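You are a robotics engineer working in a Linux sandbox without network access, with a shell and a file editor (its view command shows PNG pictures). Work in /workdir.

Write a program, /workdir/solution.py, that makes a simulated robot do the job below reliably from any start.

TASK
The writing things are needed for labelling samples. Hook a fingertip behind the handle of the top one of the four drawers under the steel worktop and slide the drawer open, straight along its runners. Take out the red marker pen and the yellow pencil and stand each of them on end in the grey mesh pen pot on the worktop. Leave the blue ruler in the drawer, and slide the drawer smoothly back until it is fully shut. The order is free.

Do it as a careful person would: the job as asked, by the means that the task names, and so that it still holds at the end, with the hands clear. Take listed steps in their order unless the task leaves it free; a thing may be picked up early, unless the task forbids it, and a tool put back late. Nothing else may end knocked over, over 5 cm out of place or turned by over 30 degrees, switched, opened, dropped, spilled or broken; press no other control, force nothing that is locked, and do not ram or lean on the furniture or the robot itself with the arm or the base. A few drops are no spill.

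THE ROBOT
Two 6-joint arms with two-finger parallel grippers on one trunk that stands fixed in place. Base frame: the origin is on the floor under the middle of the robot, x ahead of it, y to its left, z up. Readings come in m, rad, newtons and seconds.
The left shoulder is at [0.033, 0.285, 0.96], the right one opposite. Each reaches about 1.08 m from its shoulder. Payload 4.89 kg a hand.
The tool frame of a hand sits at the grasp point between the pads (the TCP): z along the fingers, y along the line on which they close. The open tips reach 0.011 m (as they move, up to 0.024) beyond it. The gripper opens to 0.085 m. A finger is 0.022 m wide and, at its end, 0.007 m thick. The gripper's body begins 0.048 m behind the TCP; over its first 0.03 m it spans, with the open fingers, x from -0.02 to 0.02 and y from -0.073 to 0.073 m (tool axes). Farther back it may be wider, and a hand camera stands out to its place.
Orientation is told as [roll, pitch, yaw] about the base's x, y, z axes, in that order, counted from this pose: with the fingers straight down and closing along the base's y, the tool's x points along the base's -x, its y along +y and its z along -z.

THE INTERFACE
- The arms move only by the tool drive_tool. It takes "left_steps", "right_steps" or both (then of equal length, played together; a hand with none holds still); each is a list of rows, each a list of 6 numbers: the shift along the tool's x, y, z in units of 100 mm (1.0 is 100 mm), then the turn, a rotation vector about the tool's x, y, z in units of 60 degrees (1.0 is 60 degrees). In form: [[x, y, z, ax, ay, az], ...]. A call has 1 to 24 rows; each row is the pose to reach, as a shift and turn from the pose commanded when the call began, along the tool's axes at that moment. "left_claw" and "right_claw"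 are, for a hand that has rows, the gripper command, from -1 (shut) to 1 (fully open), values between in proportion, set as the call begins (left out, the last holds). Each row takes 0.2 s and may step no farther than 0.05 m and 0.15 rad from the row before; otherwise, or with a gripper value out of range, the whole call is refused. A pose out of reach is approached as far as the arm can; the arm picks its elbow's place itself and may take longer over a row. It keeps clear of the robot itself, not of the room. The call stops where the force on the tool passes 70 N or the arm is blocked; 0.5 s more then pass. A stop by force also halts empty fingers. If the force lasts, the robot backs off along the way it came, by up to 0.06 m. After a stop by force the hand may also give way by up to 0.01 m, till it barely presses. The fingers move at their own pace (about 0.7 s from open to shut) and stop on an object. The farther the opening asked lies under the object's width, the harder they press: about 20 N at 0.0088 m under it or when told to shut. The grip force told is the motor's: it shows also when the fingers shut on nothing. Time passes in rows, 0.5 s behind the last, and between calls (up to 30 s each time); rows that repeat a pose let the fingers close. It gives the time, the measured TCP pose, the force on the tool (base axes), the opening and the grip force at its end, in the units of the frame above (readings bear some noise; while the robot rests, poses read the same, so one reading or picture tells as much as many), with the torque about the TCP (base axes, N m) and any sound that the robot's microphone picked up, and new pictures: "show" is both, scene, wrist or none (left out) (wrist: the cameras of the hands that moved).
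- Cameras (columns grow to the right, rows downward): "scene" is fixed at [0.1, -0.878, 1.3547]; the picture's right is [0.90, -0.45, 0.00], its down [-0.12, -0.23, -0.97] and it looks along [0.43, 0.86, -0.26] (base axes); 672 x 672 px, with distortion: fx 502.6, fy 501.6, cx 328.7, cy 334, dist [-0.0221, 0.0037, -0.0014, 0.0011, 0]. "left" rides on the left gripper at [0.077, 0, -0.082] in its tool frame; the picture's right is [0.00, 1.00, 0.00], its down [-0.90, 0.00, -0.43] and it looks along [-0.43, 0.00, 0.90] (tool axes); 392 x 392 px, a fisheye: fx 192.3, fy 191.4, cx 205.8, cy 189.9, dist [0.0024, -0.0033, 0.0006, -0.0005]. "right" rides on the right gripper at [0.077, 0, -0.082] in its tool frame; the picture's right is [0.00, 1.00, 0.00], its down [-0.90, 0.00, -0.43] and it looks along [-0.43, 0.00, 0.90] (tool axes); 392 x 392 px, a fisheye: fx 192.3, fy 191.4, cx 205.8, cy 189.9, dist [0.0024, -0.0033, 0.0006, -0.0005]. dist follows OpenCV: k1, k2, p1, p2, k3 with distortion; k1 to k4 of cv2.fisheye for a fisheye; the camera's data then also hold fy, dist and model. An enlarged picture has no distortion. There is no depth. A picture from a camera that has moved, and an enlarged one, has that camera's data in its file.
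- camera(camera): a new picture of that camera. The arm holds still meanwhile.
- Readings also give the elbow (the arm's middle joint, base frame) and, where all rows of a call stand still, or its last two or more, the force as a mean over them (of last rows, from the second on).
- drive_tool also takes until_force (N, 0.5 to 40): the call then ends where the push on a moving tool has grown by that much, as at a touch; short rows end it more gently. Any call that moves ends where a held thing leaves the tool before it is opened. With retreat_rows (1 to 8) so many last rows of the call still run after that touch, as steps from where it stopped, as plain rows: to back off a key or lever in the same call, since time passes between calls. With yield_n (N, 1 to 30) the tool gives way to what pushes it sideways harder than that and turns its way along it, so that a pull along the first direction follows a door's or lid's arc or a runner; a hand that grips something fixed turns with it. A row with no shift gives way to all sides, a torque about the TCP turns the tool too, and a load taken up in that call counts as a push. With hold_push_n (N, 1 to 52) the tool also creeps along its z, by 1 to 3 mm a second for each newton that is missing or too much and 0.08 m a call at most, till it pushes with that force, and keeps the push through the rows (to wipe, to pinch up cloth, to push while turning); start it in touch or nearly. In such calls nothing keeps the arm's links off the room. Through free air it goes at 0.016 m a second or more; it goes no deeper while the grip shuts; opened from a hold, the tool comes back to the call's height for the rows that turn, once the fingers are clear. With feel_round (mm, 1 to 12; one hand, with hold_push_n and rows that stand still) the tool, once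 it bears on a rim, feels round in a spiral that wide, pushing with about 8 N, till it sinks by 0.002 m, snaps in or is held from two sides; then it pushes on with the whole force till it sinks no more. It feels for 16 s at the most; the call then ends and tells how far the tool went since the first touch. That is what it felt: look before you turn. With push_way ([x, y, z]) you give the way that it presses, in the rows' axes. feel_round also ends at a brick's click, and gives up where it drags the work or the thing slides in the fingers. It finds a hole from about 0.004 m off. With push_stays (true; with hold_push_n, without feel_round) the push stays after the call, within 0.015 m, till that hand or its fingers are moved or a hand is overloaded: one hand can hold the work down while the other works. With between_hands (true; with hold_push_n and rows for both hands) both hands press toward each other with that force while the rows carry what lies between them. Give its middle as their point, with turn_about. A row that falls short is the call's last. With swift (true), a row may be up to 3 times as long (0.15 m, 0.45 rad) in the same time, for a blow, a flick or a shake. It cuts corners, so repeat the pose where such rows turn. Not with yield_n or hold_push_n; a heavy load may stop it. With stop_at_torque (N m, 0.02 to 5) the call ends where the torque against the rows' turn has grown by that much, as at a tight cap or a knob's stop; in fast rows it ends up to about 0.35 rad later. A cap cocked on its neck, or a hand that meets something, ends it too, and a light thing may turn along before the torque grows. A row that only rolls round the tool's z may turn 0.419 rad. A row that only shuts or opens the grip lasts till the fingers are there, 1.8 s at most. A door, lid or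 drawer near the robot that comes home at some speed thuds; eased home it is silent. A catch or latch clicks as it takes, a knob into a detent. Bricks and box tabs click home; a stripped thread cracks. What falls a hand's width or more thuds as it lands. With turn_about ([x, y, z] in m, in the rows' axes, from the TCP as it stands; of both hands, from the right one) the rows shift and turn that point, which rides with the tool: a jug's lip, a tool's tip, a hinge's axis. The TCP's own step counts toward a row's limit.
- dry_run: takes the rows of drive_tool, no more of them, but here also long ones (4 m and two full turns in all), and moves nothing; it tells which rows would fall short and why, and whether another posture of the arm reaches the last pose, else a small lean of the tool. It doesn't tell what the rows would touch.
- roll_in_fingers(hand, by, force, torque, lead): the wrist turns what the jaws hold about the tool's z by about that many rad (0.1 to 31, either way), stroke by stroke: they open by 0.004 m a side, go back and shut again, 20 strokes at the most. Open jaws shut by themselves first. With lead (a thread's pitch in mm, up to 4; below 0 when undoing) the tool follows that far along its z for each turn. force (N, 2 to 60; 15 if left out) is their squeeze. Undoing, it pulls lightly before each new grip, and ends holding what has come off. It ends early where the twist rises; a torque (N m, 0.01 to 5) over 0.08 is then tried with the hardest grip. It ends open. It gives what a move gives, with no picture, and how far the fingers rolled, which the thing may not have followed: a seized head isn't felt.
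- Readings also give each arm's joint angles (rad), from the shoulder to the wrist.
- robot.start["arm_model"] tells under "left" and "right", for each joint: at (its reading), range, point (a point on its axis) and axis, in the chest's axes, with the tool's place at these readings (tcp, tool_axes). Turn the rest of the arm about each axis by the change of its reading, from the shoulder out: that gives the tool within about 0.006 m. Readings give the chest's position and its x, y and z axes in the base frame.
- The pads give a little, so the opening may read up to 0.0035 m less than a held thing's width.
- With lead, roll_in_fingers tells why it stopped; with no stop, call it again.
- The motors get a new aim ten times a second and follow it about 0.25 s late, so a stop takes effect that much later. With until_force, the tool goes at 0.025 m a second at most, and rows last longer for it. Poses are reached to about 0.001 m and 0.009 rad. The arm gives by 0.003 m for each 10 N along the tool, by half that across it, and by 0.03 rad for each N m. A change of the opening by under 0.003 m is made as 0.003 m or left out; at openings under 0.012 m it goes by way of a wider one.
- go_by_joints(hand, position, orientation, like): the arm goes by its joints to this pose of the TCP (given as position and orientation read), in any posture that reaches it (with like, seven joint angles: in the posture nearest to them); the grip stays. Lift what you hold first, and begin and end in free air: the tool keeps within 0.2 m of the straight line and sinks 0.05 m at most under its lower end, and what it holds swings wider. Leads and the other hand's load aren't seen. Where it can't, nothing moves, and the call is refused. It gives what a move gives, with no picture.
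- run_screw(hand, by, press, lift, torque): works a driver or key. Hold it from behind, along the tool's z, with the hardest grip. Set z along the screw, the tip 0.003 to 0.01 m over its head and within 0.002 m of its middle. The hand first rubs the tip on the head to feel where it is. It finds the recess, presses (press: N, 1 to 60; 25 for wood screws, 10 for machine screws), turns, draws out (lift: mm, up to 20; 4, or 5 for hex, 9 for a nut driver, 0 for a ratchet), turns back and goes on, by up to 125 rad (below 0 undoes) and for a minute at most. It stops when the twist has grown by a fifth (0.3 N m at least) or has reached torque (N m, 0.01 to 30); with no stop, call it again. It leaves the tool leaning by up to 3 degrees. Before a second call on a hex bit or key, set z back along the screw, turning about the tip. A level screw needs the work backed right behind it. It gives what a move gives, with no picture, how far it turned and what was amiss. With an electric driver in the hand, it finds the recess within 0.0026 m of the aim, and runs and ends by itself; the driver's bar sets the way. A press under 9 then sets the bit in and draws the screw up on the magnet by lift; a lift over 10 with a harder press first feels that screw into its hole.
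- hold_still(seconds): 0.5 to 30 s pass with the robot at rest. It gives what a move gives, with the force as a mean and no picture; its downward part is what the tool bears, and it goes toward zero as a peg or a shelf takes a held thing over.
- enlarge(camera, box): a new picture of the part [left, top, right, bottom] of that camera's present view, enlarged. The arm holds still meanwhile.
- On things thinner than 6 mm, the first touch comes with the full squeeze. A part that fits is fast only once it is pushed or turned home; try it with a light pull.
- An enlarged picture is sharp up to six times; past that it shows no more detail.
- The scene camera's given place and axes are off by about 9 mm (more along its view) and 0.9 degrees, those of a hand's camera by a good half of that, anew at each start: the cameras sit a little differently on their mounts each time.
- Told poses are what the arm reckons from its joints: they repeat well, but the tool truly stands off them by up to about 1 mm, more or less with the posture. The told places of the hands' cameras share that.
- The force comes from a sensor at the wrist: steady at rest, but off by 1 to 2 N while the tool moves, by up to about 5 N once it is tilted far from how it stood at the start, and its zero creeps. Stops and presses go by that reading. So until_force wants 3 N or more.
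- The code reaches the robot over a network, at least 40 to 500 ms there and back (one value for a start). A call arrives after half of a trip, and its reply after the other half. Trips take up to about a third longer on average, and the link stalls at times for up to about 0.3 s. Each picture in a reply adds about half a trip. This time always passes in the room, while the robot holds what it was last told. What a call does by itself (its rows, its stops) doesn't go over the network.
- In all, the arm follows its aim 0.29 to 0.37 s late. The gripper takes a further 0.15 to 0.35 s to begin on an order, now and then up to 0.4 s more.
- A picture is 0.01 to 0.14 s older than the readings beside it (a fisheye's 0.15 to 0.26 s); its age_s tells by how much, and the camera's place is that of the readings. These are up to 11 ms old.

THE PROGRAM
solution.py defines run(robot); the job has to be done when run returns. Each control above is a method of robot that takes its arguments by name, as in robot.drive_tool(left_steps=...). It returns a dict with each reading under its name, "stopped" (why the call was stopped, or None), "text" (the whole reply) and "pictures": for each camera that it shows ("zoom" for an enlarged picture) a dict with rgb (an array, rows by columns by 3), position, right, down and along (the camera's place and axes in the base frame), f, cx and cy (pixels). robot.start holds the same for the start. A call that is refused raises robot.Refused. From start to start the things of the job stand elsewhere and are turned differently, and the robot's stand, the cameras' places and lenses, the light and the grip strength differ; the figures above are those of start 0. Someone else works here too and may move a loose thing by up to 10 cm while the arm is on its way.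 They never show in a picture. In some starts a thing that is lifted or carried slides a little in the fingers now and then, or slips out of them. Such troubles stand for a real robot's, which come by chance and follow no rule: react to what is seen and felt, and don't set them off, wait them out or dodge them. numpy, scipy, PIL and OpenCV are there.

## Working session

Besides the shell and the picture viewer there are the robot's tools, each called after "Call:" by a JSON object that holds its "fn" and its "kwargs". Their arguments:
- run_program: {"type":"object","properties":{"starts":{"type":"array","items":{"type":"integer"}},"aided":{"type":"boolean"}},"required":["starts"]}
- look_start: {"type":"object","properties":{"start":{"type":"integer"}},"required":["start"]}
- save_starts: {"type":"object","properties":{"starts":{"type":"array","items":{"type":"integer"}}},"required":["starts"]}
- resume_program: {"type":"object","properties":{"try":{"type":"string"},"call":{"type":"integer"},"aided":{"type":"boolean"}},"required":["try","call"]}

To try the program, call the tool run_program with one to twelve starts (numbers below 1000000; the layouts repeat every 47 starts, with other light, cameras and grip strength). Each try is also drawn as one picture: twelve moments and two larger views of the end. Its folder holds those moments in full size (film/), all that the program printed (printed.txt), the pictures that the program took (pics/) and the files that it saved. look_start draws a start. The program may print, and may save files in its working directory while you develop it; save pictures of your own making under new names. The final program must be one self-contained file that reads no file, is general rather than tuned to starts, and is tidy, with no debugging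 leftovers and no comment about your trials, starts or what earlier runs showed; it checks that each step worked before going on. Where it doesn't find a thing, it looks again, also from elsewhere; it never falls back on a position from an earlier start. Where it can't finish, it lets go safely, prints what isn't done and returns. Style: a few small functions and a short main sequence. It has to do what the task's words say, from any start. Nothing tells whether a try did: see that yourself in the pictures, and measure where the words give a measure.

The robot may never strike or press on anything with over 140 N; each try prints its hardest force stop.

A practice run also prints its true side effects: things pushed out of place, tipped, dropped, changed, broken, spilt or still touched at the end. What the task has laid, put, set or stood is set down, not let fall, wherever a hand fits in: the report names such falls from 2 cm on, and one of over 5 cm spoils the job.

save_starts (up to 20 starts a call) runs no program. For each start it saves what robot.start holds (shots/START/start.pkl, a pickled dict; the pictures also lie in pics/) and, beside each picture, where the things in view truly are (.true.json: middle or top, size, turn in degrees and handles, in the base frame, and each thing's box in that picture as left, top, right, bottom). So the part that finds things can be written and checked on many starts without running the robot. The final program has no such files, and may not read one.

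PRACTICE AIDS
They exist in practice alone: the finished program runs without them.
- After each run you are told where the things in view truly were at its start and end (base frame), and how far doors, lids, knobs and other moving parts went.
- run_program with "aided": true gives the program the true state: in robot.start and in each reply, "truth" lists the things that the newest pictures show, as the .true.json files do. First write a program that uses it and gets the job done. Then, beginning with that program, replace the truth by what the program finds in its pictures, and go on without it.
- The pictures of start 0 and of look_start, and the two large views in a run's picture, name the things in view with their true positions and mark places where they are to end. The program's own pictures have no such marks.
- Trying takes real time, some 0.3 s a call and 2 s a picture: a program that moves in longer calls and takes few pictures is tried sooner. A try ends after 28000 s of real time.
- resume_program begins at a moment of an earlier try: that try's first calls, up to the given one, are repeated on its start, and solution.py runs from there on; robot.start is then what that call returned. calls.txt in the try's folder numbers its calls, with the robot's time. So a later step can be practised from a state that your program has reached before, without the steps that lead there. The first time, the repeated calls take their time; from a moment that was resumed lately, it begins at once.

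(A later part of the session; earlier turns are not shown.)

```bash
cd /workdir; ls; ls dev runs; cat dev/p1_base.py
```

```text
dev
pics
runs
shots
solution.py
start0
dev:
cal.pkl
e1.py
e2.py
e3.py
e4.py
e5.py
geo.py
lib.py
mont.py
p1_base.py
p2_see.py
p3_steps.py
p8_truth.py
p9_log.py
t_cal.py
t_cal2.py
t_h.py
t_plan.py
vis.py

runs:
004_start0
005_start0
006_start0
006_start1
006_start10
006_start11
006_start2
006_start3
006_start4
006_start5
006_start6
006_start7
006_start8
006_start9
007_start0
008_start0
009_start0
010_start0
"""Open the top drawer, stand the marker and the pencil in the pen pot, and shut the drawer.

Poses are 4 x 4 matrices in the base frame, paths are stacks of them. Places on the furniture are
given in the cabinet's frame: inward from the shut handle's middle, to the left, and up from the floor.
"""
import itertools
from collections import namedtuple

import cv2
import numpy as np
from scipy import ndimage
from scipy.spatial.transform import Rotation

UP = np.array([0.0, 0.0, 1.0])

# Sizes of the furniture and the things (m).
WORKTOP_Z, FLOOR_Z, BAR_Z = 0.910, 0.767, 0.805
BAR_RADIUS, BAR_PITCH, TRAVEL = 0.006, 0.1455, 0.465
WALL, FRONT, BACK = 0.231, 0.072, 0.545
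POT_RADIUS, POT_HEIGHT, POT_FLOOR = 0.040, 0.098, 0.003
Pen = namedtuple("Pen", "name length radius grip jaws")
MARKER = Pen("red marker", length=0.135, radius=0.009, grip=0.018, jaws=0.036)
PENCIL = Pen("yellow pencil", length=0.172, radius=0.004, grip=0.036, jaws=0.024)

# Sizes of the robot (m).
OPEN, BEAM_X = 0.085, 0.160
UPPER_ARM, FOREARM, SIDESTEP, WRIST, HAND = 0.425, 0.392, 0.134, 0.100, 0.242
CAMERA = np.array([0.077, 0.0, -0.082])


class Trouble(Exception):
    """A step that could not be done."""


# ---------------------------------------------------------------- geometry

def unit(vector):
    return vector / np.linalg.norm(vector, axis=-1, keepdims=True)


def grid(*ranges):
    return np.stack(np.meshgrid(*ranges, indexing="ij"), -1)


def best_of(options, pick=min):
    """The choice with the best mark among (mark, choice) pairs, or None."""
    return pick(options, key=lambda option: option[0], default=(0, None))[1]


def turn(axis, degrees):
    return Rotation.from_rotvec(np.radians(degrees) * np.asarray(axis, float)).as_matrix()


def make_pose(position, z, x):
    """The pose whose fingers point along z, with the camera's side of the hand toward x."""
    z = unit(np.asarray(z, float))
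    y = unit(np.cross(z, x))
    pose = np.eye(4)
    pose[:3] = np.c_[np.cross(y, z), y, z, position]
    return pose


def shifted(pose, by):
    pose = pose.copy()
    pose[:3, 3] += by
    return pose


def backed(pose, distance):
    return shifted(pose, -distance * pose[:3, 2])


def carried(pose, points):
    """Points of the tool's frame in the base frame."""
    return points @ np.swapaxes(pose[..., :3, :3], -1, -2) + pose[..., None, :3, 3]


def path_through(poses, step=0.035, swing=0.12):
    """Straight pieces through the poses, cut into short steps."""
    path = [poses[0]]
    for start, end in zip(poses, poses[1:]):
        shift = end[:3, 3] - start[:3, 3]
        spin = Rotation.from_matrix(end[:3, :3] @ start[:3, :3].T).as_rotvec()
        count = int(np.ceil(max(np.linalg.norm(shift) / step, np.linalg.norm(spin) / swing, 1)))
        for part in np.arange(1, count + 1) / count:
            path.append(shifted(start, part * shift))
            path[-1][:3, :3] = Rotation.from_rotvec(part * spin).as_matrix() @ start[:3, :3]


def fingertip(gap):
    """How far the fingertips reach beyond the TCP at this opening."""
    return np.sqrt(0.0575 ** 2 - (gap / 2 - 0.0055) ** 2) - 0.033


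def hand_balls(gap):
    """The hand as balls (x, y, z, radius) in the tool's frame; the first four are the fingertips."""
    half, tip = gap / 2, fingertip(gap)
    finger = [(0.007, half + 0.0035, tip - 0.004, 0.004), (0.006, half + 0.009, tip - 0.030, 0.006),
              (0.008, half + 0.025, tip - 0.051, 0.008), (0.010, half / 2 + 0.041, -0.048, 0.009),
              (0.010, 0.055 + 0.08 * gap, -0.066 - 0.15 * gap, 0.011)]
    balls = [(i * x, j * y, z, r) for x, y, z, r in finger for i in (-1, 1) for j in (-1, 1)]
    balls += [(0, 0, -z, 0.041) for z in (0.10, 0.135, 0.17, 0.205)]
    balls += [(0, 0, -HAND, 0.05), (0.083, 0, -0.096, 0.024), (-0.048, 0, -0.115, 0.022)]
    return np.array(balls)


def box_distance(points, boxes):
    """Distance from each point to the nearest box (low corner, high corner); below zero inside."""
    out = np.maximum(boxes[:, 0] - points[..., None, :], points[..., None, :] - boxes[:, 1])
    return (np.linalg.norm(np.maximum(out, 0), axis=-1) + np.minimum(out.max(-1), 0)).min(-1)


# ---------------------------------------------------------------- the room

class Room:
    """Where the cabinet and the pot stand, and how far the drawer is out."""

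    def __init__(self, handle, yaw):
        self.origin, self.axes = np.r_[handle, 0.0], turn(UP, np.degrees(yaw))
        self.inward, self.left = self.axes[:, 0], self.axes[:, 1]
        self.opening, self.pot = 0.0, None

    def to_base(self, points):
        return self.origin + np.asarray(points, float) @ self.axes.T

    def to_cabinet(self, points):
        return (points - self.origin) @ self.axes

    def obstacles(self, drawer=True, pot=True):
        out = self.opening
        boxes = [[(-0.001, -3, 0.88), (0.7, 0.32, WORKTOP_Z)],      # worktop
                 [(0.039, -3, 0), (0.7, -0.25, 0.9)], [(0.039, 0.25, 0), (0.7, 0.32, 0.9)],
                 [(-0.006, -3, 0), (0.7, 0.32, 0.72)],              # doors and lower drawers
                 [(-0.27, 0.33, 0), (0.7, 3, 0.93)], [(0, 0.40, 0), (0.7, 3, 1.05)],  # next table
                 [(0.47, -3, 0), (0.7, 3, 1.12)], [(0.58, -3, 0), (0.7, 3, 3)],       # flask, wall
                 [(0.35, -0.74, 0), (0.7, -0.58, 1.30)], [(0.1, -3, 0), (0.7, -0.95, 1.5)]]  # tap, oven
        if drawer:
            boxes += [[(0.039 - out, -0.29, 0.72), (0.057 - out, 0.29, 0.876)],
                      [(0.057 - out, -0.25, 0.72), (FRONT - out, 0.25, 0.846)],
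                      [(0.057 - out, WALL, 0.72), (0.7, 0.25, 0.846)],
                      [(0.057 - out, -0.25, 0.72), (0.7, -WALL, 0.846)],
                      [(0.057 - out, -0.25, 0.72), (0.7, 0.25, FLOOR_Z)],
                      [(-0.006 - out, -0.1, 0.79), (0.04 - out, 0.1, 0.811)]]
        if pot and self.pot is not None:
            middle = self.to_cabinet(self.pot)
            boxes += [[middle - (0.04, 0.04, 0), middle + (0.04, 0.04, POT_HEIGHT)]]
        return np.array(boxes, float)


# ---------------------------------------------------------------- the arms

class Arm:
    """One arm: its model, for planning, and its moves and pictures."""

    def __init__(self, robot, side):
        self.robot, self.side, self.reply = robot, side, robot.start
        self.sign = 1 if side == "left" else -1
        self.shoulder = np.array([0.06, 0.42 * self.sign, 0.96])
        self.rest = make_pose([0.44, 0.61 * self.sign, 1.33], -UP, [-1, -self.sign, 0])
        self.pose, self.gap = self.measured(), OPEN
        self.mount = mount_error(robot.start["pictures"][side], self.pose)

    def reading(self, name):
        return np.array(self.reply[f"{self.side}_{name}"])

    def measured(self):
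        axes = Rotation.from_euler("xyz", self.reading("orientation")).as_matrix()
        return make_pose(self.reading("position"), -axes[:, 2], -axes[:, 0])

    def wrist(self, position, z):
        """The wrist's centre, the normal of the arm's plane and the wrist's middle axis."""
        centre = position - HAND * z
        x, y = (centre - self.shoulder)[:, :2].T
        heading = np.arctan2(y, x) + self.sign * np.arcsin(np.minimum(SIDESTEP / np.hypot(x, y), 1))
        normal = np.c_[-np.sin(heading), np.cos(heading), 0 * x]
        return centre, normal, unit(np.cross(z, normal))

    def roll(self, path):
        """Angle of the last joint."""
        axis = self.wrist(path[:, :3, 3], path[:, :3, 2])[2]
        return np.arctan2((axis * path[:, :3, 1]).sum(1), -(axis * path[:, :3, 0]).sum(1))

    def assess(self, room, path, gap, load=None, **leave_out):
        """The least room (m) round the arm and its load along a path, and the least slack of its joints (rad)."""
        centre, normal, axis = self.wrist(path[:, :3, 3], path[:, :3, 2])
        knee = centre - WRIST * axis
        end = knee + self.sign * SIDESTEP * normal
        span = np.linalg.norm(end - self.shoulder, axis=1, keepdims=True)
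        bend = np.arccos(np.clip((span ** 2 - UPPER_ARM ** 2 - FOREARM ** 2) / (2 * UPPER_ARM * FOREARM), -1, 1))
        lift = np.arctan2(FOREARM * np.sin(bend), UPPER_ARM + FOREARM * np.cos(bend))
        line = (end - self.shoulder) / span
        elbow = self.shoulder + UPPER_ARM * (np.cos(lift) * line + np.sin(lift) * np.cross(line, normal))
        roll = np.unwrap(self.roll(path))
        twist = np.arccos(np.abs((path[:, :3, 2] * normal).sum(1)))
        slack = min(bend.min() - 0.2, 2.72 - bend.max(), 2.98 - np.abs(roll).max(), twist.min() - 0.35)

        balls = hand_balls(gap) if load is None else np.vstack([load, hand_balls(gap)])
        points = carried(path, balls[:, :3])
        points[:, :4 if load is None else 4 + len(load), 2] += 0.012  # these may touch what lies under them
        links = np.stack([knee, (knee + end) / 2] + [end + k * (elbow - end) for k in (0, 0.25, 0.5, 1)], 1)
        points, radii = np.hstack([points, links]), np.r_[balls[:, 3], [0.052] * links.shape[1]]
        own = np.array([[(-0.12, -0.55, 0), (BEAM_X, 0.55, 0.80)],               # beam, the other arm at rest
                        [(-0.2, -0.8, 0), (0.21, -0.24, 1.5)], [(0, -0.9, 1.3), (0.55, -0.5, 1.8)]])
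        distance = np.minimum(box_distance(room.to_cabinet(points), room.obstacles(**leave_out)),
                              box_distance(points * (1, self.sign, 1), own))
        return (distance - radii).min(), slack

    def sweep(self, start, end):
        """A straight path on which the last joint turns evenly, and so keeps within its range."""
        ends = np.array([start, end])
        rolls = self.roll(ends)
        part = np.linspace(0, 1, len(path_through(ends)) + int(abs(rolls[1] - rolls[0]) / 0.5))[:, None]
        position, z = (start[:3, k] + part * (end[:3, k] - start[:3, k]) for k in (3, 2))
        axis, roll = self.wrist(position, unit(z))[2], rolls[0] + part * (rolls[1] - rolls[0])
        x = np.cross(axis, unit(z)) * np.sin(roll) - axis * np.cos(roll)
        return np.array([make_pose(*each) for each in zip(position, z, x)])

    def route(self, room, start, goal, load=None):
        """A clear path between two poses in free air, direct or by way of higher poses; else None."""
        for first, last in sorted(itertools.product((0, 0.06, 0.12, 0.2), repeat=2), key=sum):
            path = path_through([start, *self.sweep(shifted(start, first * UP), shifted(goal, last * UP)), goal])
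            least = min(0.025, self.assess(room, np.array([start, goal]), self.gap, load)[0] - 0.002)
            clearance, slack = self.assess(room, path, self.gap, load)
            if clearance >= max(least, 0) and slack > -0.05:
                return path
        return None

    def move(self, poses, gap=None, step=0.035, **options):
        """Drive through the poses; False if the move ended early."""
        path = path_through([self.pose, *poses], step)[1:]
        if gap is not None:
            self.gap, options[f"{self.side}_claw"] = gap, float(2 * gap / OPEN - 1)
        for part in np.array_split(path, int(np.ceil(len(path) / 24))):
            steps = np.linalg.inv(self.pose) @ part
            rows = np.c_[steps[:, :3, 3] * 10, Rotation.from_matrix(steps[:, :3, :3]).as_rotvec(degrees=True) / 60]
            self.reply = self.robot.drive_tool(**{f"{self.side}_steps": rows.tolist()}, **options)
            self.pose = part[-1]
            if self.reply["stopped"] or np.linalg.norm(self.measured()[:3, 3] - self.pose[:3, 3]) > 0.008 \
                    or any("out of reach" in key for key in self.reply):
                self.pose = self.measured()
                return False
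        return True

    def travel(self, room, goal, load=None, gap=None):
        if gap is not None:
            self.gap = max(gap, self.gap)
        path = self.route(room, self.pose, goal, load)
        return path is not None and self.move(path[1:], gap, step=0.045)

    def jaws(self, gap):
        self.move([self.pose] * 5, gap)

    def holds(self):
        return self.gap == 0 and self.reading("finger_gap") > 0.0025

    def picture(self, box=None):
        """A picture from this hand's camera, with the camera's place corrected."""
        if box is None:
            picture = self.robot.camera(camera=self.side)["pictures"][self.side]
        else:
            picture = self.robot.enlarge(camera=self.side, box=box)["pictures"]["zoom"]
        return self.corrected(picture)

    def corrected(self, picture):
        return dict(picture, position=picture["position"] + self.pose[:3, :3] @ self.mount)


def take_turn(arms, arm, room):
    """Send the other arm to its rest, out of this one's way."""
    for other in arms:
        if other is not arm and not np.allclose(other.pose, other.rest, atol=0.02):
            if not other.travel(room, other.rest):
                raise Trouble(f"the {other.side} arm could not get out of the way")


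def view_pose(target, heading, slope, distance):
    """The pose from which the hand's camera sees the target, clear of the fingers."""
    sideways = np.cross(UP, heading)
    sight = turn(sideways, slope) @ heading
    z = turn(sideways, 8) @ sight
    pose = make_pose(target - distance * sight, z, np.cross(sideways, z))
    return shifted(pose, -pose[:3, :3] @ CAMERA)


def look_at(arms, room, target, slopes, distance, swivel=0):
    """Bring a free hand's camera before the target, and return that arm."""
    heading = turn(UP, swivel) @ room.inward
    busy_first = sorted(arms, key=lambda arm: np.allclose(arm.pose, arm.rest, atol=0.02))
    for slope, arm in itertools.product(slopes, busy_first):
        pose = view_pose(target, heading, slope, distance)
        clearance, slack = arm.assess(room, pose[None], OPEN)
        if clearance > 0.02 and slack > 0.15 and arm.route(room, arm.pose, pose) is not None:
            take_turn(arms, arm, room)
            if arm.travel(room, pose, gap=OPEN):
                return arm
    return None
```

```bash
cd /workdir; cat dev/p2_see.py dev/p3_steps.py dev/p8_truth.py dev/p9_log.py
```

```text
# ---------------------------------------------------------------- seeing

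def project(picture, points):
    """Pixels (column, row) of points of the base frame."""
    x, y, z = ((points - picture["position"]) @ picture[axis] for axis in ("right", "down", "along"))
    if picture.get("model") == "fisheye":
        radius = np.hypot(x, y) + 1e-9
        angle = np.arctan2(radius, z)
        scale = angle * np.polyval([*picture["dist"][::-1], 1], angle ** 2) / radius
    else:
        scale = 1 / np.maximum(z, 1e-3)
    return np.stack([picture["cx"] + picture["f"] * scale * x,
                     picture["cy"] + picture.get("fy", picture["f"]) * scale * y], -1)


def sample(picture, image, points, outside=0.0):
    """The values of an image, made from the picture, where it shows these points."""
    pixels = project(picture, points)
    return ndimage.map_coordinates(image, [pixels[..., 1], pixels[..., 0]], order=1, cval=outside)


def best_offset(score, reach, counts):
    """The offset with the highest score, and that score, from grids that narrow round the best so far."""
    best, reach = np.zeros(len(reach)), np.array(reach, float)
    for count in counts:
        trials = best + grid(*[np.linspace(-each, each, count) for each in reach]).reshape(-1, len(reach))
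        scores = score(trials)
        best, reach = trials[np.argmax(scores)], reach * 2.5 / (count - 1)
    return best, scores.max()


def mount_error(picture, pose):
    """How far the hand's camera sits off its told place (tool axes), from the outline of the open pads."""
    light = np.log(cv2.GaussianBlur(picture["rgb"].max(2).astype(np.float32), (0, 0), 0.6) + 25)
    outline, outward = [], []
    for side in (-1, 1):
        for start, end, normal, count in (((0.011, 0.0436, 0.011), (0.011, 0.0476, 0.011), (0, 0, 1), 5),
                                          ((0.008, 0.0426, 0.011), (-0.008, 0.0426, 0.011), (0, -0.7, 0.7), 12),
                                          ((-0.011, 0.0426, 0.007), (-0.011, 0.0426, -0.022), (0, -1, 0), 12)):
            outline.extend(np.linspace(start, end, count) * (1, side, 1))
            outward.extend(np.tile(normal, (count, 1)) * (1, side, 1) * 0.0007)

    def contrast(shifts):
        inner, outer = (sample(picture, light, carried(pose, outline + k * np.array(outward) - shifts[:, None]))
                        for k in (-1, 1))
        return np.tanh(outer - inner).mean(1)
    return best_offset(contrast, [0.012] * 3, (25, 9, 9))[0]


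# ---------------------------------------------------------------- the drawer

def hook_pose(room, out, gap, facing, off=0.0065, depth=0.016):
    """One fingertip lies behind the bar, `off` from its axis and `depth` past it; under the worktop it leans more."""
    z = turn(room.left, -np.interp(out, [0.05, 0.2], [45, 20])) @ -UP
    behind = np.cross(z, room.left)
    position = room.to_base([-out, 0, BAR_Z]) + behind * (off - gap / 2) + z * (depth - fingertip(gap))
    return make_pose(position, z, facing * room.left)


def plan_pull(arms, room, gap):
    """The longest pull (arm, facing, places of the drawer) that the robot's own beam and joints allow, or None."""
    for out in np.arange(TRAVEL, room.opening + 0.025, -0.01):
        places = room.opening + (out - room.opening) * (1 - np.cos(np.linspace(0, np.pi, 24))) / 2
        options = []
        for arm, facing in itertools.product(arms, (1, -1)):
            path = [hook_pose(room, place, gap, facing, depth=depth) for depth in (0.016, -0.1) for place in places]
            clearance, slack = arm.assess(room, np.array(path), gap, drawer=False)
            if clearance > 0.003 and slack > 0.05 and room.to_base([-out, 0, 0])[0] > BEAM_X + gap + 0.025:
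                options.append((slack, (arm, facing, places)))
        if options:
            return best_of(options, max)
    return None


def pull_drawer(arms, room, gap):
    """Hook the handle with the fingers this far apart and pull the drawer out; True if it came along."""
    plan = plan_pull(arms, room, gap)
    if plan is None:
        return False
    arm, facing, places = plan
    above, near, behind = (hook_pose(room, room.opening, gap, facing, 0.012, depth) for depth in (-0.07, -0.015, 0.016))
    take_turn(arms, arm, room)
    if not arm.travel(room, above, gap=gap):
        return False
    if not (arm.move([near]) and arm.move([behind], step=0.004, until_force=6)):
        arm.move([above])
        return False
    arm.move([hook_pose(room, place, gap, facing) for place in places], step=0.045)
    hooked = arm.reading("wrist_force") @ room.inward > 1
    out = places[-1] + (arm.measured() - hook_pose(room, places[-1], gap, facing))[:3, 3] @ -room.inward
    arm.move([hook_pose(room, out, gap, facing, 0.011, depth) for depth in (0.016, -0.11)], step=0.02)
    room.opening = out
    return True


def push_pose(room, out, depth=0.014):
    """The side of the shut fingers lies against the bar, the drawer being `out`."""
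    z = turn(room.left, -np.interp(out, [0.05, 0.2], [32, 18])) @ -UP
    position = room.to_base([-out, 0, BAR_Z]) - np.cross(z, room.left) * (BAR_RADIUS + 0.011)
    return make_pose(position + z * (depth - fingertip(0)), z, -room.inward)


def shut_drawer(arms, room):
    """Push the drawer in, easing off toward the end, till it stands against its stop."""
    start = room.opening + 0.012
    places = 0.02 + (start - 0.02) * (1 + np.cos(np.linspace(0.12, np.pi - 0.25, 24))) / 2
    push = [push_pose(room, place) for place in places]
    above = push_pose(room, start, depth=-0.10)
    arm = max(arms, key=lambda arm: arm.assess(room, np.array([above] + push), 0, drawer=False)[1])
    take_turn(arms, arm, room)
    if not (arm.travel(room, above, gap=0) and arm.move([push_pose(room, start)], step=0.02)):
        return False
    arm.move(push, step=0.045)
    arm.move([push_pose(room, -0.012)], step=0.002, until_force=10)
    room.opening = max(0.0, (push_pose(room, 0) - arm.measured())[:3, 3] @ room.inward)
    at_stop = arm.reply["stopped"] and room.opening < 0.008
    arm.move([push_pose(room, room.opening + 0.03), push_pose(room, room.opening + 0.05, depth=-0.12)])
    return bool(at_stop)


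# ---------------------------------------------------------------- the pens

def pen_balls(pen, ends):
    """The pen as balls (x, y, z, radius) between its two ends."""
    along = unit(ends[1] - ends[0]) * pen.radius
    return np.c_[np.linspace(ends[0] + along, ends[1] - along, 7), [pen.radius] * 7]


def in_tool(pose, points):
    return carried(np.linalg.inv(pose), points)


def grasp_pose(pen, ends, pitch, roll):
    """The grip near the pen's first end, with the tips just off the ground, and how far they pass its axis."""
    along = unit(ends[1] - ends[0])
    pose = make_pose(ends[0] + pen.grip * along, -UP, along)
    pose[:3, :3] = pose[:3, :3] @ turn([1, 0, 0], roll) @ turn([0, 1, 0], pitch)
    drop = np.abs(pose[2, :3]) @ [0.011, pen.jaws / 2 + 0.007, fingertip(pen.jaws)]
    back = (drop + 0.001 - pen.radius) / -pose[2, 2]
    return backed(pose, back), fingertip(pen.jaws) + 0.011 * np.tan(np.radians(abs(pitch))) - back


def lift_path(room, grasp, ends):
    """Up and, out of the drawer, first away from its walls and from under the worktop."""
    place = room.to_cabinet(np.vstack([ends, grasp[:3, 3]]))
    away = np.zeros(3)
    if place[0, 2] < WORKTOP_Z:
        away[0] = min(0, -0.03 - place[:, 0].max()) + max(0, FRONT + 0.02 - room.opening - place[:, 0].min())
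        away[1] = min(0, WALL - 0.03 - place[:, 1].max()) + max(0, 0.03 - WALL - place[:, 1].min())
    raised = shifted(grasp, 0.028 * UP + room.axes @ away)
    return [grasp, shifted(grasp, 0.028 * UP), raised, shifted(raised, max(0.95 - place[0, 2], 0.04) * UP)]


def stand_pose(pen, held, foot, heading, lean):
    """The pose that stands the held pen with its lower end at `foot`, leaning toward the heading."""
    sideways = np.cross(UP, heading)
    down, along = turn(sideways, lean) @ -UP, unit(held[1] - held[0])
    pose = make_pose(foot, np.cross(down, sideways), down)
    pose[:3, :3] = pose[:3, :3] @ turn([0, 1, 0], np.degrees(np.arctan2(along[2], along[0])))
    return shifted(pose, -pose[:3, :3] @ held[1])


def stand_path(pen, held, pot, heading, lean, aside=0.0):
    """Poses short of the pot, over it, down in it, and drawn back from it."""
    slant = np.tan(np.radians(lean))
    foot = pot + (POT_FLOOR + 0.004 + pen.radius * abs(slant)) * UP - heading * POT_HEIGHT / 2 * slant
    down = stand_pose(pen, held, foot + aside * np.cross(UP, heading), heading, lean)
    over = shifted(down, (POT_HEIGHT + 0.012) * UP)
    return [shifted(over, 0.01 * UP - 0.04 * heading), over, down, backed(down, 0.08)]


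def plan_stand(arm, room, pen, held):
    """The best (cost, heading, lean) with which this arm can stand the held pen in the pot, or None."""
    outward = unit((room.pot - arm.shoulder) * (1, 1, 0))
    liked = 12 if pen is MARKER else 5
    options = []
    for swivel, lean in itertools.product((0, -20, 20), (-6, 0, 5, 12, 18)):
        heading = turn(UP, swivel) @ outward
        path = np.array(stand_path(pen, held, room.pot, heading, lean))
        clearance, slack = arm.assess(room, path, pen.jaws, pot=False)
        if clearance > 0.008 and slack > 0:
            slope = np.degrees(np.arcsin(-path[0, 2, 2]))
            cost = abs(lean - liked) / 10 + abs(swivel) / 60 + max(0, 20 - slope) / 15
            options.append((cost + max(0, 0.03 - clearance) * 60 + max(0, 0.4 - slack) * 5, heading, lean))
    return min(options, key=lambda option: option[0], default=None)


def plan_grasp(arms, room, pen, ends, to_pot=True):
    """The best (arm, first end, pitch, roll) to take the pen, if asked so that it can then go into the pot."""
    options = []
    for arm, pitch in itertools.product(arms, (-10, 0, 8, 15, 25, 35)):
        held = in_tool(grasp_pose(pen, ends, pitch, 0)[0], ends)
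        stand = plan_stand(arm, room, pen, held) if to_pot else (0,)
        if stand is None or (pen is PENCIL and pitch > 25):
            continue
        for first, roll in itertools.product((0, 1), (0, -4, 4, -8, 8, -14, 14)):
            turned = ends[[first, 1 - first]]
            grasp, bite = grasp_pose(pen, turned, pitch, roll)
            if bite < 0.2 * pen.radius:
                continue
            down = arm.assess(room, path_through([backed(grasp, 0.10), grasp], 0.015), pen.jaws)
            up = arm.assess(room, path_through(lift_path(room, grasp, turned), 0.02), 2 * pen.radius)
            clearance, slack = np.minimum(down, up)
            if clearance > 0.003 and slack > 0:
                cost = (abs(pitch) / 10 + abs(roll) / 3) * PENCIL.radius / pen.radius
                cost += max(0, 0.012 - clearance) * 300 + max(0, 0.4 - slack) * 5
                options.append((cost + stand[0], (arm, first, pitch, roll)))
    return best_of(options)


def take_pen(arms, room, pen, ends, plan):
    """Go over the pen, look once more, grip and lift it. Returns its ends in the tool's frame, or None."""
    arm, first, pitch, roll = plan
    ends = ends[[first, 1 - first]]
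    take_turn(arms, arm, room)
    if not arm.travel(room, backed(grasp_pose(pen, ends, pitch, roll)[0], 0.10), gap=pen.jaws):
        return None
    seen = find_pen(arm.picture(), room, pen)
    if seen is None:
        return None
    seen = min(seen, seen[::-1], key=lambda each: np.abs(each - ends).sum())
    if np.linalg.norm(seen - ends, axis=1).max() > 0.015:
        return None
    grasp = grasp_pose(pen, seen, pitch, roll)[0]
    arm.move([backed(grasp, 0.06), backed(grasp, 0.025)], step=0.02)
    arm.move([backed(grasp, -0.004)], step=0.002, until_force=3)
    if arm.pose[2, 3] > grasp[2, 3] + 0.004:
        arm.move([backed(grasp, 0.10)])
        return None
    grasp = shifted(arm.measured(), 0.001 * UP)
    arm.move([grasp])
    arm.jaws(0)
    if arm.holds():
        arm.move(lift_path(room, grasp, seen)[1:], step=0.02)
    if not arm.holds():
        arm.jaws(pen.jaws)
        arm.move([shifted(arm.pose, max(0, grasp[2, 3] + 0.1 - arm.pose[2, 3]) * UP)])
        return None
    return in_tool(grasp, seen)


def stand_pen(arm, room, pen, held):
    """Carry the held pen to the pot, check both once more, lower the pen to the pot's floor and let go."""
    _, heading, lean = plan_stand(arm, room, pen, held)
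    aside = -0.008 if pen is MARKER else 0.018
    short, over, down, clear = stand_path(pen, held, room.pot, heading, lean, aside)
    foot = room.to_cabinet(carried(short, held)[1])
    via = shifted(short, room.axes @ [0.06 - foot[0], np.clip(room.to_cabinet(arm.pose[:3, 3])[1], -0.15, 0.15) - foot[1], 0])
    arm.picture()
    arm.travel(room, via, pen_balls(pen, held))
    arm.picture()
    if not arm.holds() or not arm.travel(room, short, pen_balls(pen, held)):
        return False
    room.pot = find_pot(arm.picture(), room)
    arm.robot.camera(camera="scene")
    short, over, down, clear = stand_path(pen, held, room.pot, heading, lean, aside)
    arm.move([short, over])
    arm.picture()
    arm.move([down], step=0.005, until_force=4)
    arm.picture()
    arm.jaws(pen.jaws)
    arm.move([backed(arm.pose, 0.08)], step=0.01)
    arm.picture()
    return True


def run(robot):
    arms = [Arm(robot, "left"), Arm(robot, "right")]
    room = locate_cabinet(arms)
    for arm in arms:
        arm.travel(room, arm.rest)
    arm = look_at(arms, room, room.to_base([0, 0, 0.85]), (55, 45, 35), 0.32)
    arm.picture(); arm.picture([95, 55, 315, 275])
    arm = look_at(arms, room, room.to_base([0.18, -0.24, 0.95]), (45, 35, 25), 0.42)
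    room.pot = find_pot(arm.picture(), room); arm.picture([95, 55, 315, 275])
    for gap in (OPEN, 0.035):
        pull_drawer(arms, room, gap)
    for pen in (MARKER, PENCIL):
        for attempt in range(3):
            arm = look_at(arms, room, room.to_base([-0.18, 0, FLOOR_Z]), (75, 65, 55), 0.40)
            ends = find_pen(arm.picture(), room, pen)
            plan = ends is not None and plan_grasp(arms, room, pen, ends)
            if not plan:
                print("no plan", pen.name)
                break
            held = take_pen(arms, room, pen, ends, plan)
            if held is not None and stand_pen(plan[0], room, pen, held):
                break
            print("retry", pen.name)
    arm = look_at(arms, room, room.pot + 0.08 * UP, (45, 35, 25), 0.3)
    arm.picture()
    print("shut", shut_drawer(arms, room))
    for arm in arms:
        arm.travel(room, arm.rest)

def _truth(name):
    return next((t for t in LOG.last_truth if t['name']==name),None)
def locate_cabinet(arms):
    d=_truth('top sink unit drawer')
    return Room(d['handles'][0][:2],np.arctan2(-d['axis'][1],-d['axis'][0]))
def find_pot(picture, room):
    t=_truth('pen pot')
    return np.r_[t['centre'][:2],WORKTOP_Z] if t else room.pot
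def find_pen(picture, room, pen):
    t=_truth('marker pen' if pen is MARKER else 'pencil')
    if t is None: return None
    a=np.radians(t['yaw']);d=np.array([np.cos(a),np.sin(a),0])*pen.length/2
    return np.array([t['centre']-d,t['centre']+d])

import pickle as _pickle, sys as _sys, time as _time
class _Log:
    def __init__(s): s.lines=[]; s.pics=[]; s.n=0; s.last_truth=[]; s.known={}
    def attach(s,robot): s.robot=robot; s.start=robot.start; s.Refused=robot.Refused; s.last_truth=robot.start.get('truth',[]); s.last=robot.start; s.t0=_time.time()
    def say(s,*a): s.lines.append('      # '+' '.join(str(x) for x in a))
    def __getattr__(s,name):
        def call(**kw):
            s.n+=1
            if s.n>700 or _time.time()-s.t0>900: raise SystemExit('call cap')
            r=getattr(s.robot,name)(**kw)
            f=_sys._getframe(1);who=[]
            while f and f.f_code.co_name not in('run','_run'): who.append(f.f_code.co_name);f=f.f_back
            who='<'.join(w for w in who if w not in('move','picture'))
            line='%3d %s %s'%(s.n,name,who)
            if 'left_position' in r: s.last=r
            if name=='drive_tool':
                side='left' if 'left_steps' in kw else 'right'
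                line+=' %s n=%d t=%.1f p=%s F=%s gap=%.4f'%(side,len(kw[side+'_steps']),r['time'],r[side+'_position'],r[side+'_wrist_force'],r[side+'_finger_gap'])
                if r['stopped']: line+=' STOP '+r['stopped'][:90]
                for k in r:
                    if 'reach' in k or 'heard' in k or 'short' in k: line+=' !!%s %s'%(k,r[k])
            if r.get('pictures'):
                s.last_truth=r.get('truth',[])
                for c,p in r['pictures'].items(): s.pics.append(dict(n=s.n,who=who,kw=kw,pic=p,truth=r.get('truth'),state={k:v for k,v in s.last.items() if k.startswith(('left_','right_','time'))}))
                for t in s.last_truth:
                    if t['name'] in('pen pot','marker pen','pencil') and s.known.get(t['name'])!=(t['centre'],t['yaw'],t['tilt']):
                        s.known[t['name']]=(t['centre'],t['yaw'],t['tilt']);line+=' [%s %s yaw %s tilt %s z %s]'%(t['name'],t['centre'],t['yaw'],t['tilt'],t['foot_top_z'])
            s.lines.append(line)
            return r
        return call
LOG=_Log()
def _trace(name):
    f=globals().get(name)
    if f is None: return
    def short(x):
        if isinstance(x,np.ndarray): return np.round(x,4).tolist()
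        if isinstance(x,(tuple,list)): return [short(y) for y in x]
        if isinstance(x,Arm): return x.side
        if isinstance(x,Room): return [short(x.origin),round(float(np.degrees(np.arctan2(x.inward[1],x.inward[0]))),2)]
        if isinstance(x,float): return round(float(x),4)
        return x
    def g(*a,**k):
        r=f(*a,**k);LOG.say(name,[x.name for x in a if isinstance(x,Pen)],'->',str(short(r))[:200]);return r
    g.__code__=g.__code__.replace(co_name='move');globals()[name]=g
for _n in 'mount_error locate_cabinet refine_cabinet find_pot find_pen plan_grasp take_pen stand_pen pull_drawer shut_drawer pen_in_hand pen_in_pot drag_pen lay_pen plan_drag free_side drawer_opening'.split(): _trace(_n)
_run=run
def run(robot):
    LOG.attach(robot)
    try: _run(LOG)
    finally:
        open('log.txt','w').write('\n'.join(LOG.lines)+'\n');_pickle.dump(LOG.pics,open('pics.pkl','wb'))
```

```bash
cd /workdir; cat dev/vis.py dev/geo.py dev/mont.py; cat dev/t_plan.py; ls runs/010_start0 runs/010_start0/pics
```

```text
import numpy as np, cv2, itertools
from scipy import ndimage, optimize
from geo import project, UP
BAR_Z=0.805; BAR_PITCH=0.1455; BAR_LENGTH=0.2; BAR_RADIUS=0.006; WORKTOP_Z=0.91

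def sample(image, pixels):
    return ndimage.map_coordinates(image, [pixels[...,1], pixels[...,0]], order=1, mode='nearest')

def grid(*ranges):
    return np.stack(np.meshgrid(*ranges, indexing='ij'), -1)

def best_offset(score, size, steps):
    """Offset that maximises score(offsets), by a grid search that narrows round the best so far."""
    best, size = np.zeros(len(size)), np.array(size, float)
    for count in steps:
        trials = best + grid(*[np.linspace(-s, s, count) for s in size]).reshape(-1, len(size))
        values = score(trials)
        best, size = trials[np.argmax(values)], size * 2.5 / (count - 1)
    return best, values.max()

def mount_error(picture, p, R):
    light = np.log(cv2.GaussianBlur(picture['rgb'].max(2).astype(np.float32), (0,0), 0.6) + 25)
    inside, outside = [], []
    for s in (-1, 1):
        y = s*0.0426
        for a, b, out, n in (([0.011,y+s*0.001,0.011],[0.011,y+s*0.005,0.011],[0,0,1],5),
                          ([0.008,y,0.011],[-0.008,y,0.011],[0,-s*0.7,0.7],12),
                          ([-0.011,y,0.007],[-0.011,y,-0.022],[0,-s,0],12)):
            edge = np.linspace(a,b,n)
            inside.append(edge-np.array(out)*0.0007); outside.append(edge+np.array(out)*0.0007)
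    inside, outside = np.vstack(inside), np.vstack(outside)
    def score(shifts):
        at = lambda pts: sample(light, project(picture, p + (pts - shifts[:,None]) @ R.T))
        return np.tanh((at(outside)-at(inside))*1.0).mean(1)
    return best_offset(score, [0.011]*3, (23, 9, 9))

def rectify(picture, points):
    pixels = project(picture, points).astype(np.float32)
    image = cv2.remap(picture['rgb'].astype(np.float32), pixels[...,0], pixels[...,1], cv2.INTER_LINEAR, borderMode=cv2.BORDER_REPLICATE)
    return image

def find_handles(pictures, cell=0.005):
    xy = grid(np.arange(0.25,1.35,cell), np.arange(-1.0,0.8,cell))
    blue = np.array([[np.log(rectify(picture, np.dstack([xy, np.full(xy.shape[:2], BAR_Z-k*BAR_PITCH)]))[...,2]+25)
                      for picture in pictures] for k in range(4)], np.float32)
    k = grid(np.arange(-35,36)*cell, np.arange(-35,36)*cell)
    res=[]
    for yaw in np.radians(np.arange(-90,90,3)):
        c,s=np.cos(yaw),np.sin(yaw)
        a,b=k@[c,s],np.abs(k@[-s,c])
        on=np.exp(-(a/0.008)**2/2)*(b<0.1); off=np.exp(-(a/0.008)**2/2)*(b>0.115)*(b<0.17)
        kern=(on/on.sum()-off/off.sum()).astype(np.float32)
        total=0
        for views in blue:
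            ridge=0
            for g in views:
                sh=lambda d: cv2.warpAffine(g,np.array([[1,0,d*s/cell],[0,1,d*c/cell]]),g.shape[::-1],borderMode=cv2.BORDER_REPLICATE)
                ridge=ridge+np.clip(g-np.maximum(sh(0.012),sh(-0.012)),0,0.2)
            total=total+np.log(np.maximum(cv2.filter2D(ridge,-1,kern),0)+0.01)
        res.append(np.exp(total/4)-0.01)
    res=np.array(res); i,a,b=np.unravel_index(res.argmax(),res.shape)
    far=np.linalg.norm(xy-xy[a,b],axis=-1)>0.15
    return xy[a,b], np.radians(-90+3*i), res.max(), res[:,far].max()
import numpy as np, cv2, pickle, json
from scipy.spatial.transform import Rotation as Rot
UP=np.array([0,0,1.0])
def load(png):
    d=json.load(open(png[:-4]+'.json')); d={k:(np.array(v) if isinstance(v,list) else v) for k,v in d.items()}
    d['rgb']=cv2.imread(png)[:,:,::-1].copy(); return d
def axes(p): return np.c_[p['right'],p['down'],p['along']]
def project(p,X):
    X=np.asarray(X,float); c=(X-p['position'])@axes(p); m=p.get('model'); x,y,z=c[...,0],c[...,1],c[...,2]
    if m=='fisheye':
        r=np.hypot(x,y)+1e-12; t=np.arctan2(r,z); k=p['dist']; t2=t*t
        s=t*(1+t2*(k[0]+t2*(k[1]+t2*(k[2]+t2*k[3]))))/r; a,b=x*s,y*s
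    else:
        a,b=x/z,y/z
        if m=='radial':
            k1,k2,p1,p2,k3=p['dist']; r2=a*a+b*b; s=1+r2*(k1+r2*(k2+r2*k3))
            a,b=a*s+2*p1*a*b+p2*(r2+2*a*a), b*s+p1*(r2+2*b*b)+2*p2*a*b
    return np.stack([p['cx']+p['f']*a,p['cy']+p.get('fy',p['f'])*b],-1)
def rays(p,uv):
    uv=np.asarray(uv,float).reshape(-1,1,2); K=np.array([[p['f'],0,p['cx']],[0,p.get('fy',p['f']),p['cy']],[0,0,1]]); m=p.get('model')
    if m=='fisheye': n=cv2.fisheye.undistortPoints(uv,K,np.array(p['dist'],float))
    else: n=cv2.undistortPoints(uv,K,np.array(p['dist'],float) if m else None)
    d=np.c_[n.reshape(-1,2),np.ones(len(uv))]@axes(p).T
    return d/np.linalg.norm(d,axis=1,keepdims=True)
def onz(p,uv,z):
    d=rays(p,uv); return p['position']+d*((z-p['position'][2])/d[:,2])[:,None]
def ortho(p,z,x0,x1,y0,y1,res):
    xs=np.arange(x1,x0,-res); ys=np.arange(y1,y0,-res)
    X=np.stack(np.broadcast_arrays(xs[:,None],ys[None,:],z),-1); uv=project(p,X).astype(np.float32)
    im=cv2.remap(p['rgb'],uv[...,0],uv[...,1],cv2.INTER_LINEAR); im[((X-p['position'])@p['along'])<0.02]=0
    return im
def start(i):
    s=pickle.load(open(f'/workdir/shots/{i}/start.pkl','rb')); th={}
    for c in ['scene','left','right']:
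        for t in json.load(open(f'/workdir/shots/{i}/pics/000_{c}.true.json'))['things']: th.setdefault(t['name'],t)
    return s,th
import sys
from PIL import Image, ImageDraw
def mont(files,out,size=600,cols=3):
    rows=(len(files)+cols-1)//cols
    im=Image.new('RGB',(size*cols,size*rows))
    for j,f in enumerate(files):
        a=Image.open(f).convert('RGB'); s=size/max(a.size); a=a.resize((int(a.size[0]*s),int(a.size[1]*s)),Image.LANCZOS)
        ImageDraw.Draw(a).text((3,3),'/'.join(f.split('/')[-3:]),fill=(0,255,0))
        im.paste(a,((j%cols)*size,(j//cols)*size))
    im.save(out)
if __name__=='__main__':
    mont(sys.argv[4:],sys.argv[1],int(sys.argv[2]),int(sys.argv[3]))
import sys,time,pickle,json;sys.path.insert(0,'dev')
import geo
exec(open('dev/p1_base.py').read()); exec(open('dev/p3_steps.py').read())
def mount_error(*a): return np.zeros(3)
class Rb: pass
def setup(i):
    s,th=geo.start(i);rb=Rb();rb.start=s;d=th['top sink unit drawer']
    room=Room(d['handles'][0][:2],np.arctan2(-d['axis'][1],-d['axis'][0]));room.pot=np.r_[th['pen pot']['centre'][:2],WORKTOP_Z]
    return room,[Arm(rb,'left'),Arm(rb,'right')]
if __name__=='__main__':
  rng=np.random.default_rng(0)
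  for i in range(47):
    room,arms=setup(i);line=f'{i} '
    for arm in arms:
        j=geo.start(i)[0][arm.side+'_joint angles'];assert abs(abs(arm.roll(arm.pose[None])[0])-abs(j[6]))<0.02
        assert np.allclose(arm.sweep(arm.pose,arm.rest)[[0,-1]],[arm.pose,arm.rest],atol=1e-6)
        if arm.route(room,arm.pose,arm.rest) is None: line+='NOREST%s '%(np.round(arm.assess(room,arm.pose[None],OPEN),3),)
    for gap in (OPEN,0.035):
      for out in np.arange(TRAVEL, room.opening + 0.015, -0.01):
        plans = {arm: pull_plan(room, arm, out, gap) for arm in arms}
        marks = {arm: arm.assess(room, np.array(sum(plans[arm], [])), gap, drawer=False) for arm in arms}
        able = [arm for arm in arms if marks[arm][0] > 0.003 and marks[arm][1] > 0.05]
        if able and room.to_base([-out, 0, 0])[0] > BEAM_X + gap + 0.025:
            arm=max(able, key=lambda arm: marks[arm][1]);line+='%.3f %s %s '%(out,arm.side[0],np.round(marks[arm],3));room.opening=out;break
    t=time.time()
    for pen in (MARKER,PENCIL):
        n=0;res=[]
        while n<6:
            c=np.array([rng.uniform(0.14,0.22) if pen is MARKER else rng.uniform(0.16,0.42),rng.uniform(-0.205,0.205),FLOOR_Z+pen.radius]);a=rng.uniform(0,6.28);d=np.array([np.cos(a),np.sin(a),0])*pen.length/2
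            e=np.array([c-d,c+d])
            if np.abs(e[:,1]).max()>WALL-pen.radius or e[:,0].min()<FRONT+0.005 or e[:,0].max()>0.46: continue
            n+=1;g=plan_grasp(arms,room,pen,room.to_base(e-[room.opening,0,0]))
            res.append('%s%d/%d'%(g[0].side[0],g[2],g[3]) if g else 'NONE(%.2f,%.2f,%d,%s)'%(c[0],c[1],np.degrees(a)%180,'G' if plan_grasp(arms,room,pen,room.to_base(e-[room.opening,0,0]),False) else '-'))
        line+=' | '+' '.join(res)
    print(line,flush=True)
  print((time.time()-t)/12)
runs/010_start0:
calls.txt
film
film.png
log.txt
pics
pics.pkl
printed.txt
solution.py

runs/010_start0/pics:
000_left.json
000_left.png
000_right.json
000_right.png
000_scene.json
000_scene.png
005_left.json
005_left.png
006_zoom.json
006_zoom.png
009_left.json
009_left.png
010_zoom.json
010_zoom.png
023_right.json
023_right.png
026_right.json
026_right.png
034_right.json
034_right.png
037_right.json
037_right.png
039_right.json
039_right.png
040_scene.json
040_scene.png
042_right.json
042_right.png
045_right.json
045_right.png
048_right.json
048_right.png
052_right.json
052_right.png
055_right.json
055_right.png
063_right.json
063_right.png
067_right.json
067_right.png
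069_right.json
069_right.png
070_scene.json
070_scene.png
072_right.json
072_right.png
075_right.json
075_right.png
078_right.json
078_right.png
081_right.json
081_right.png
```

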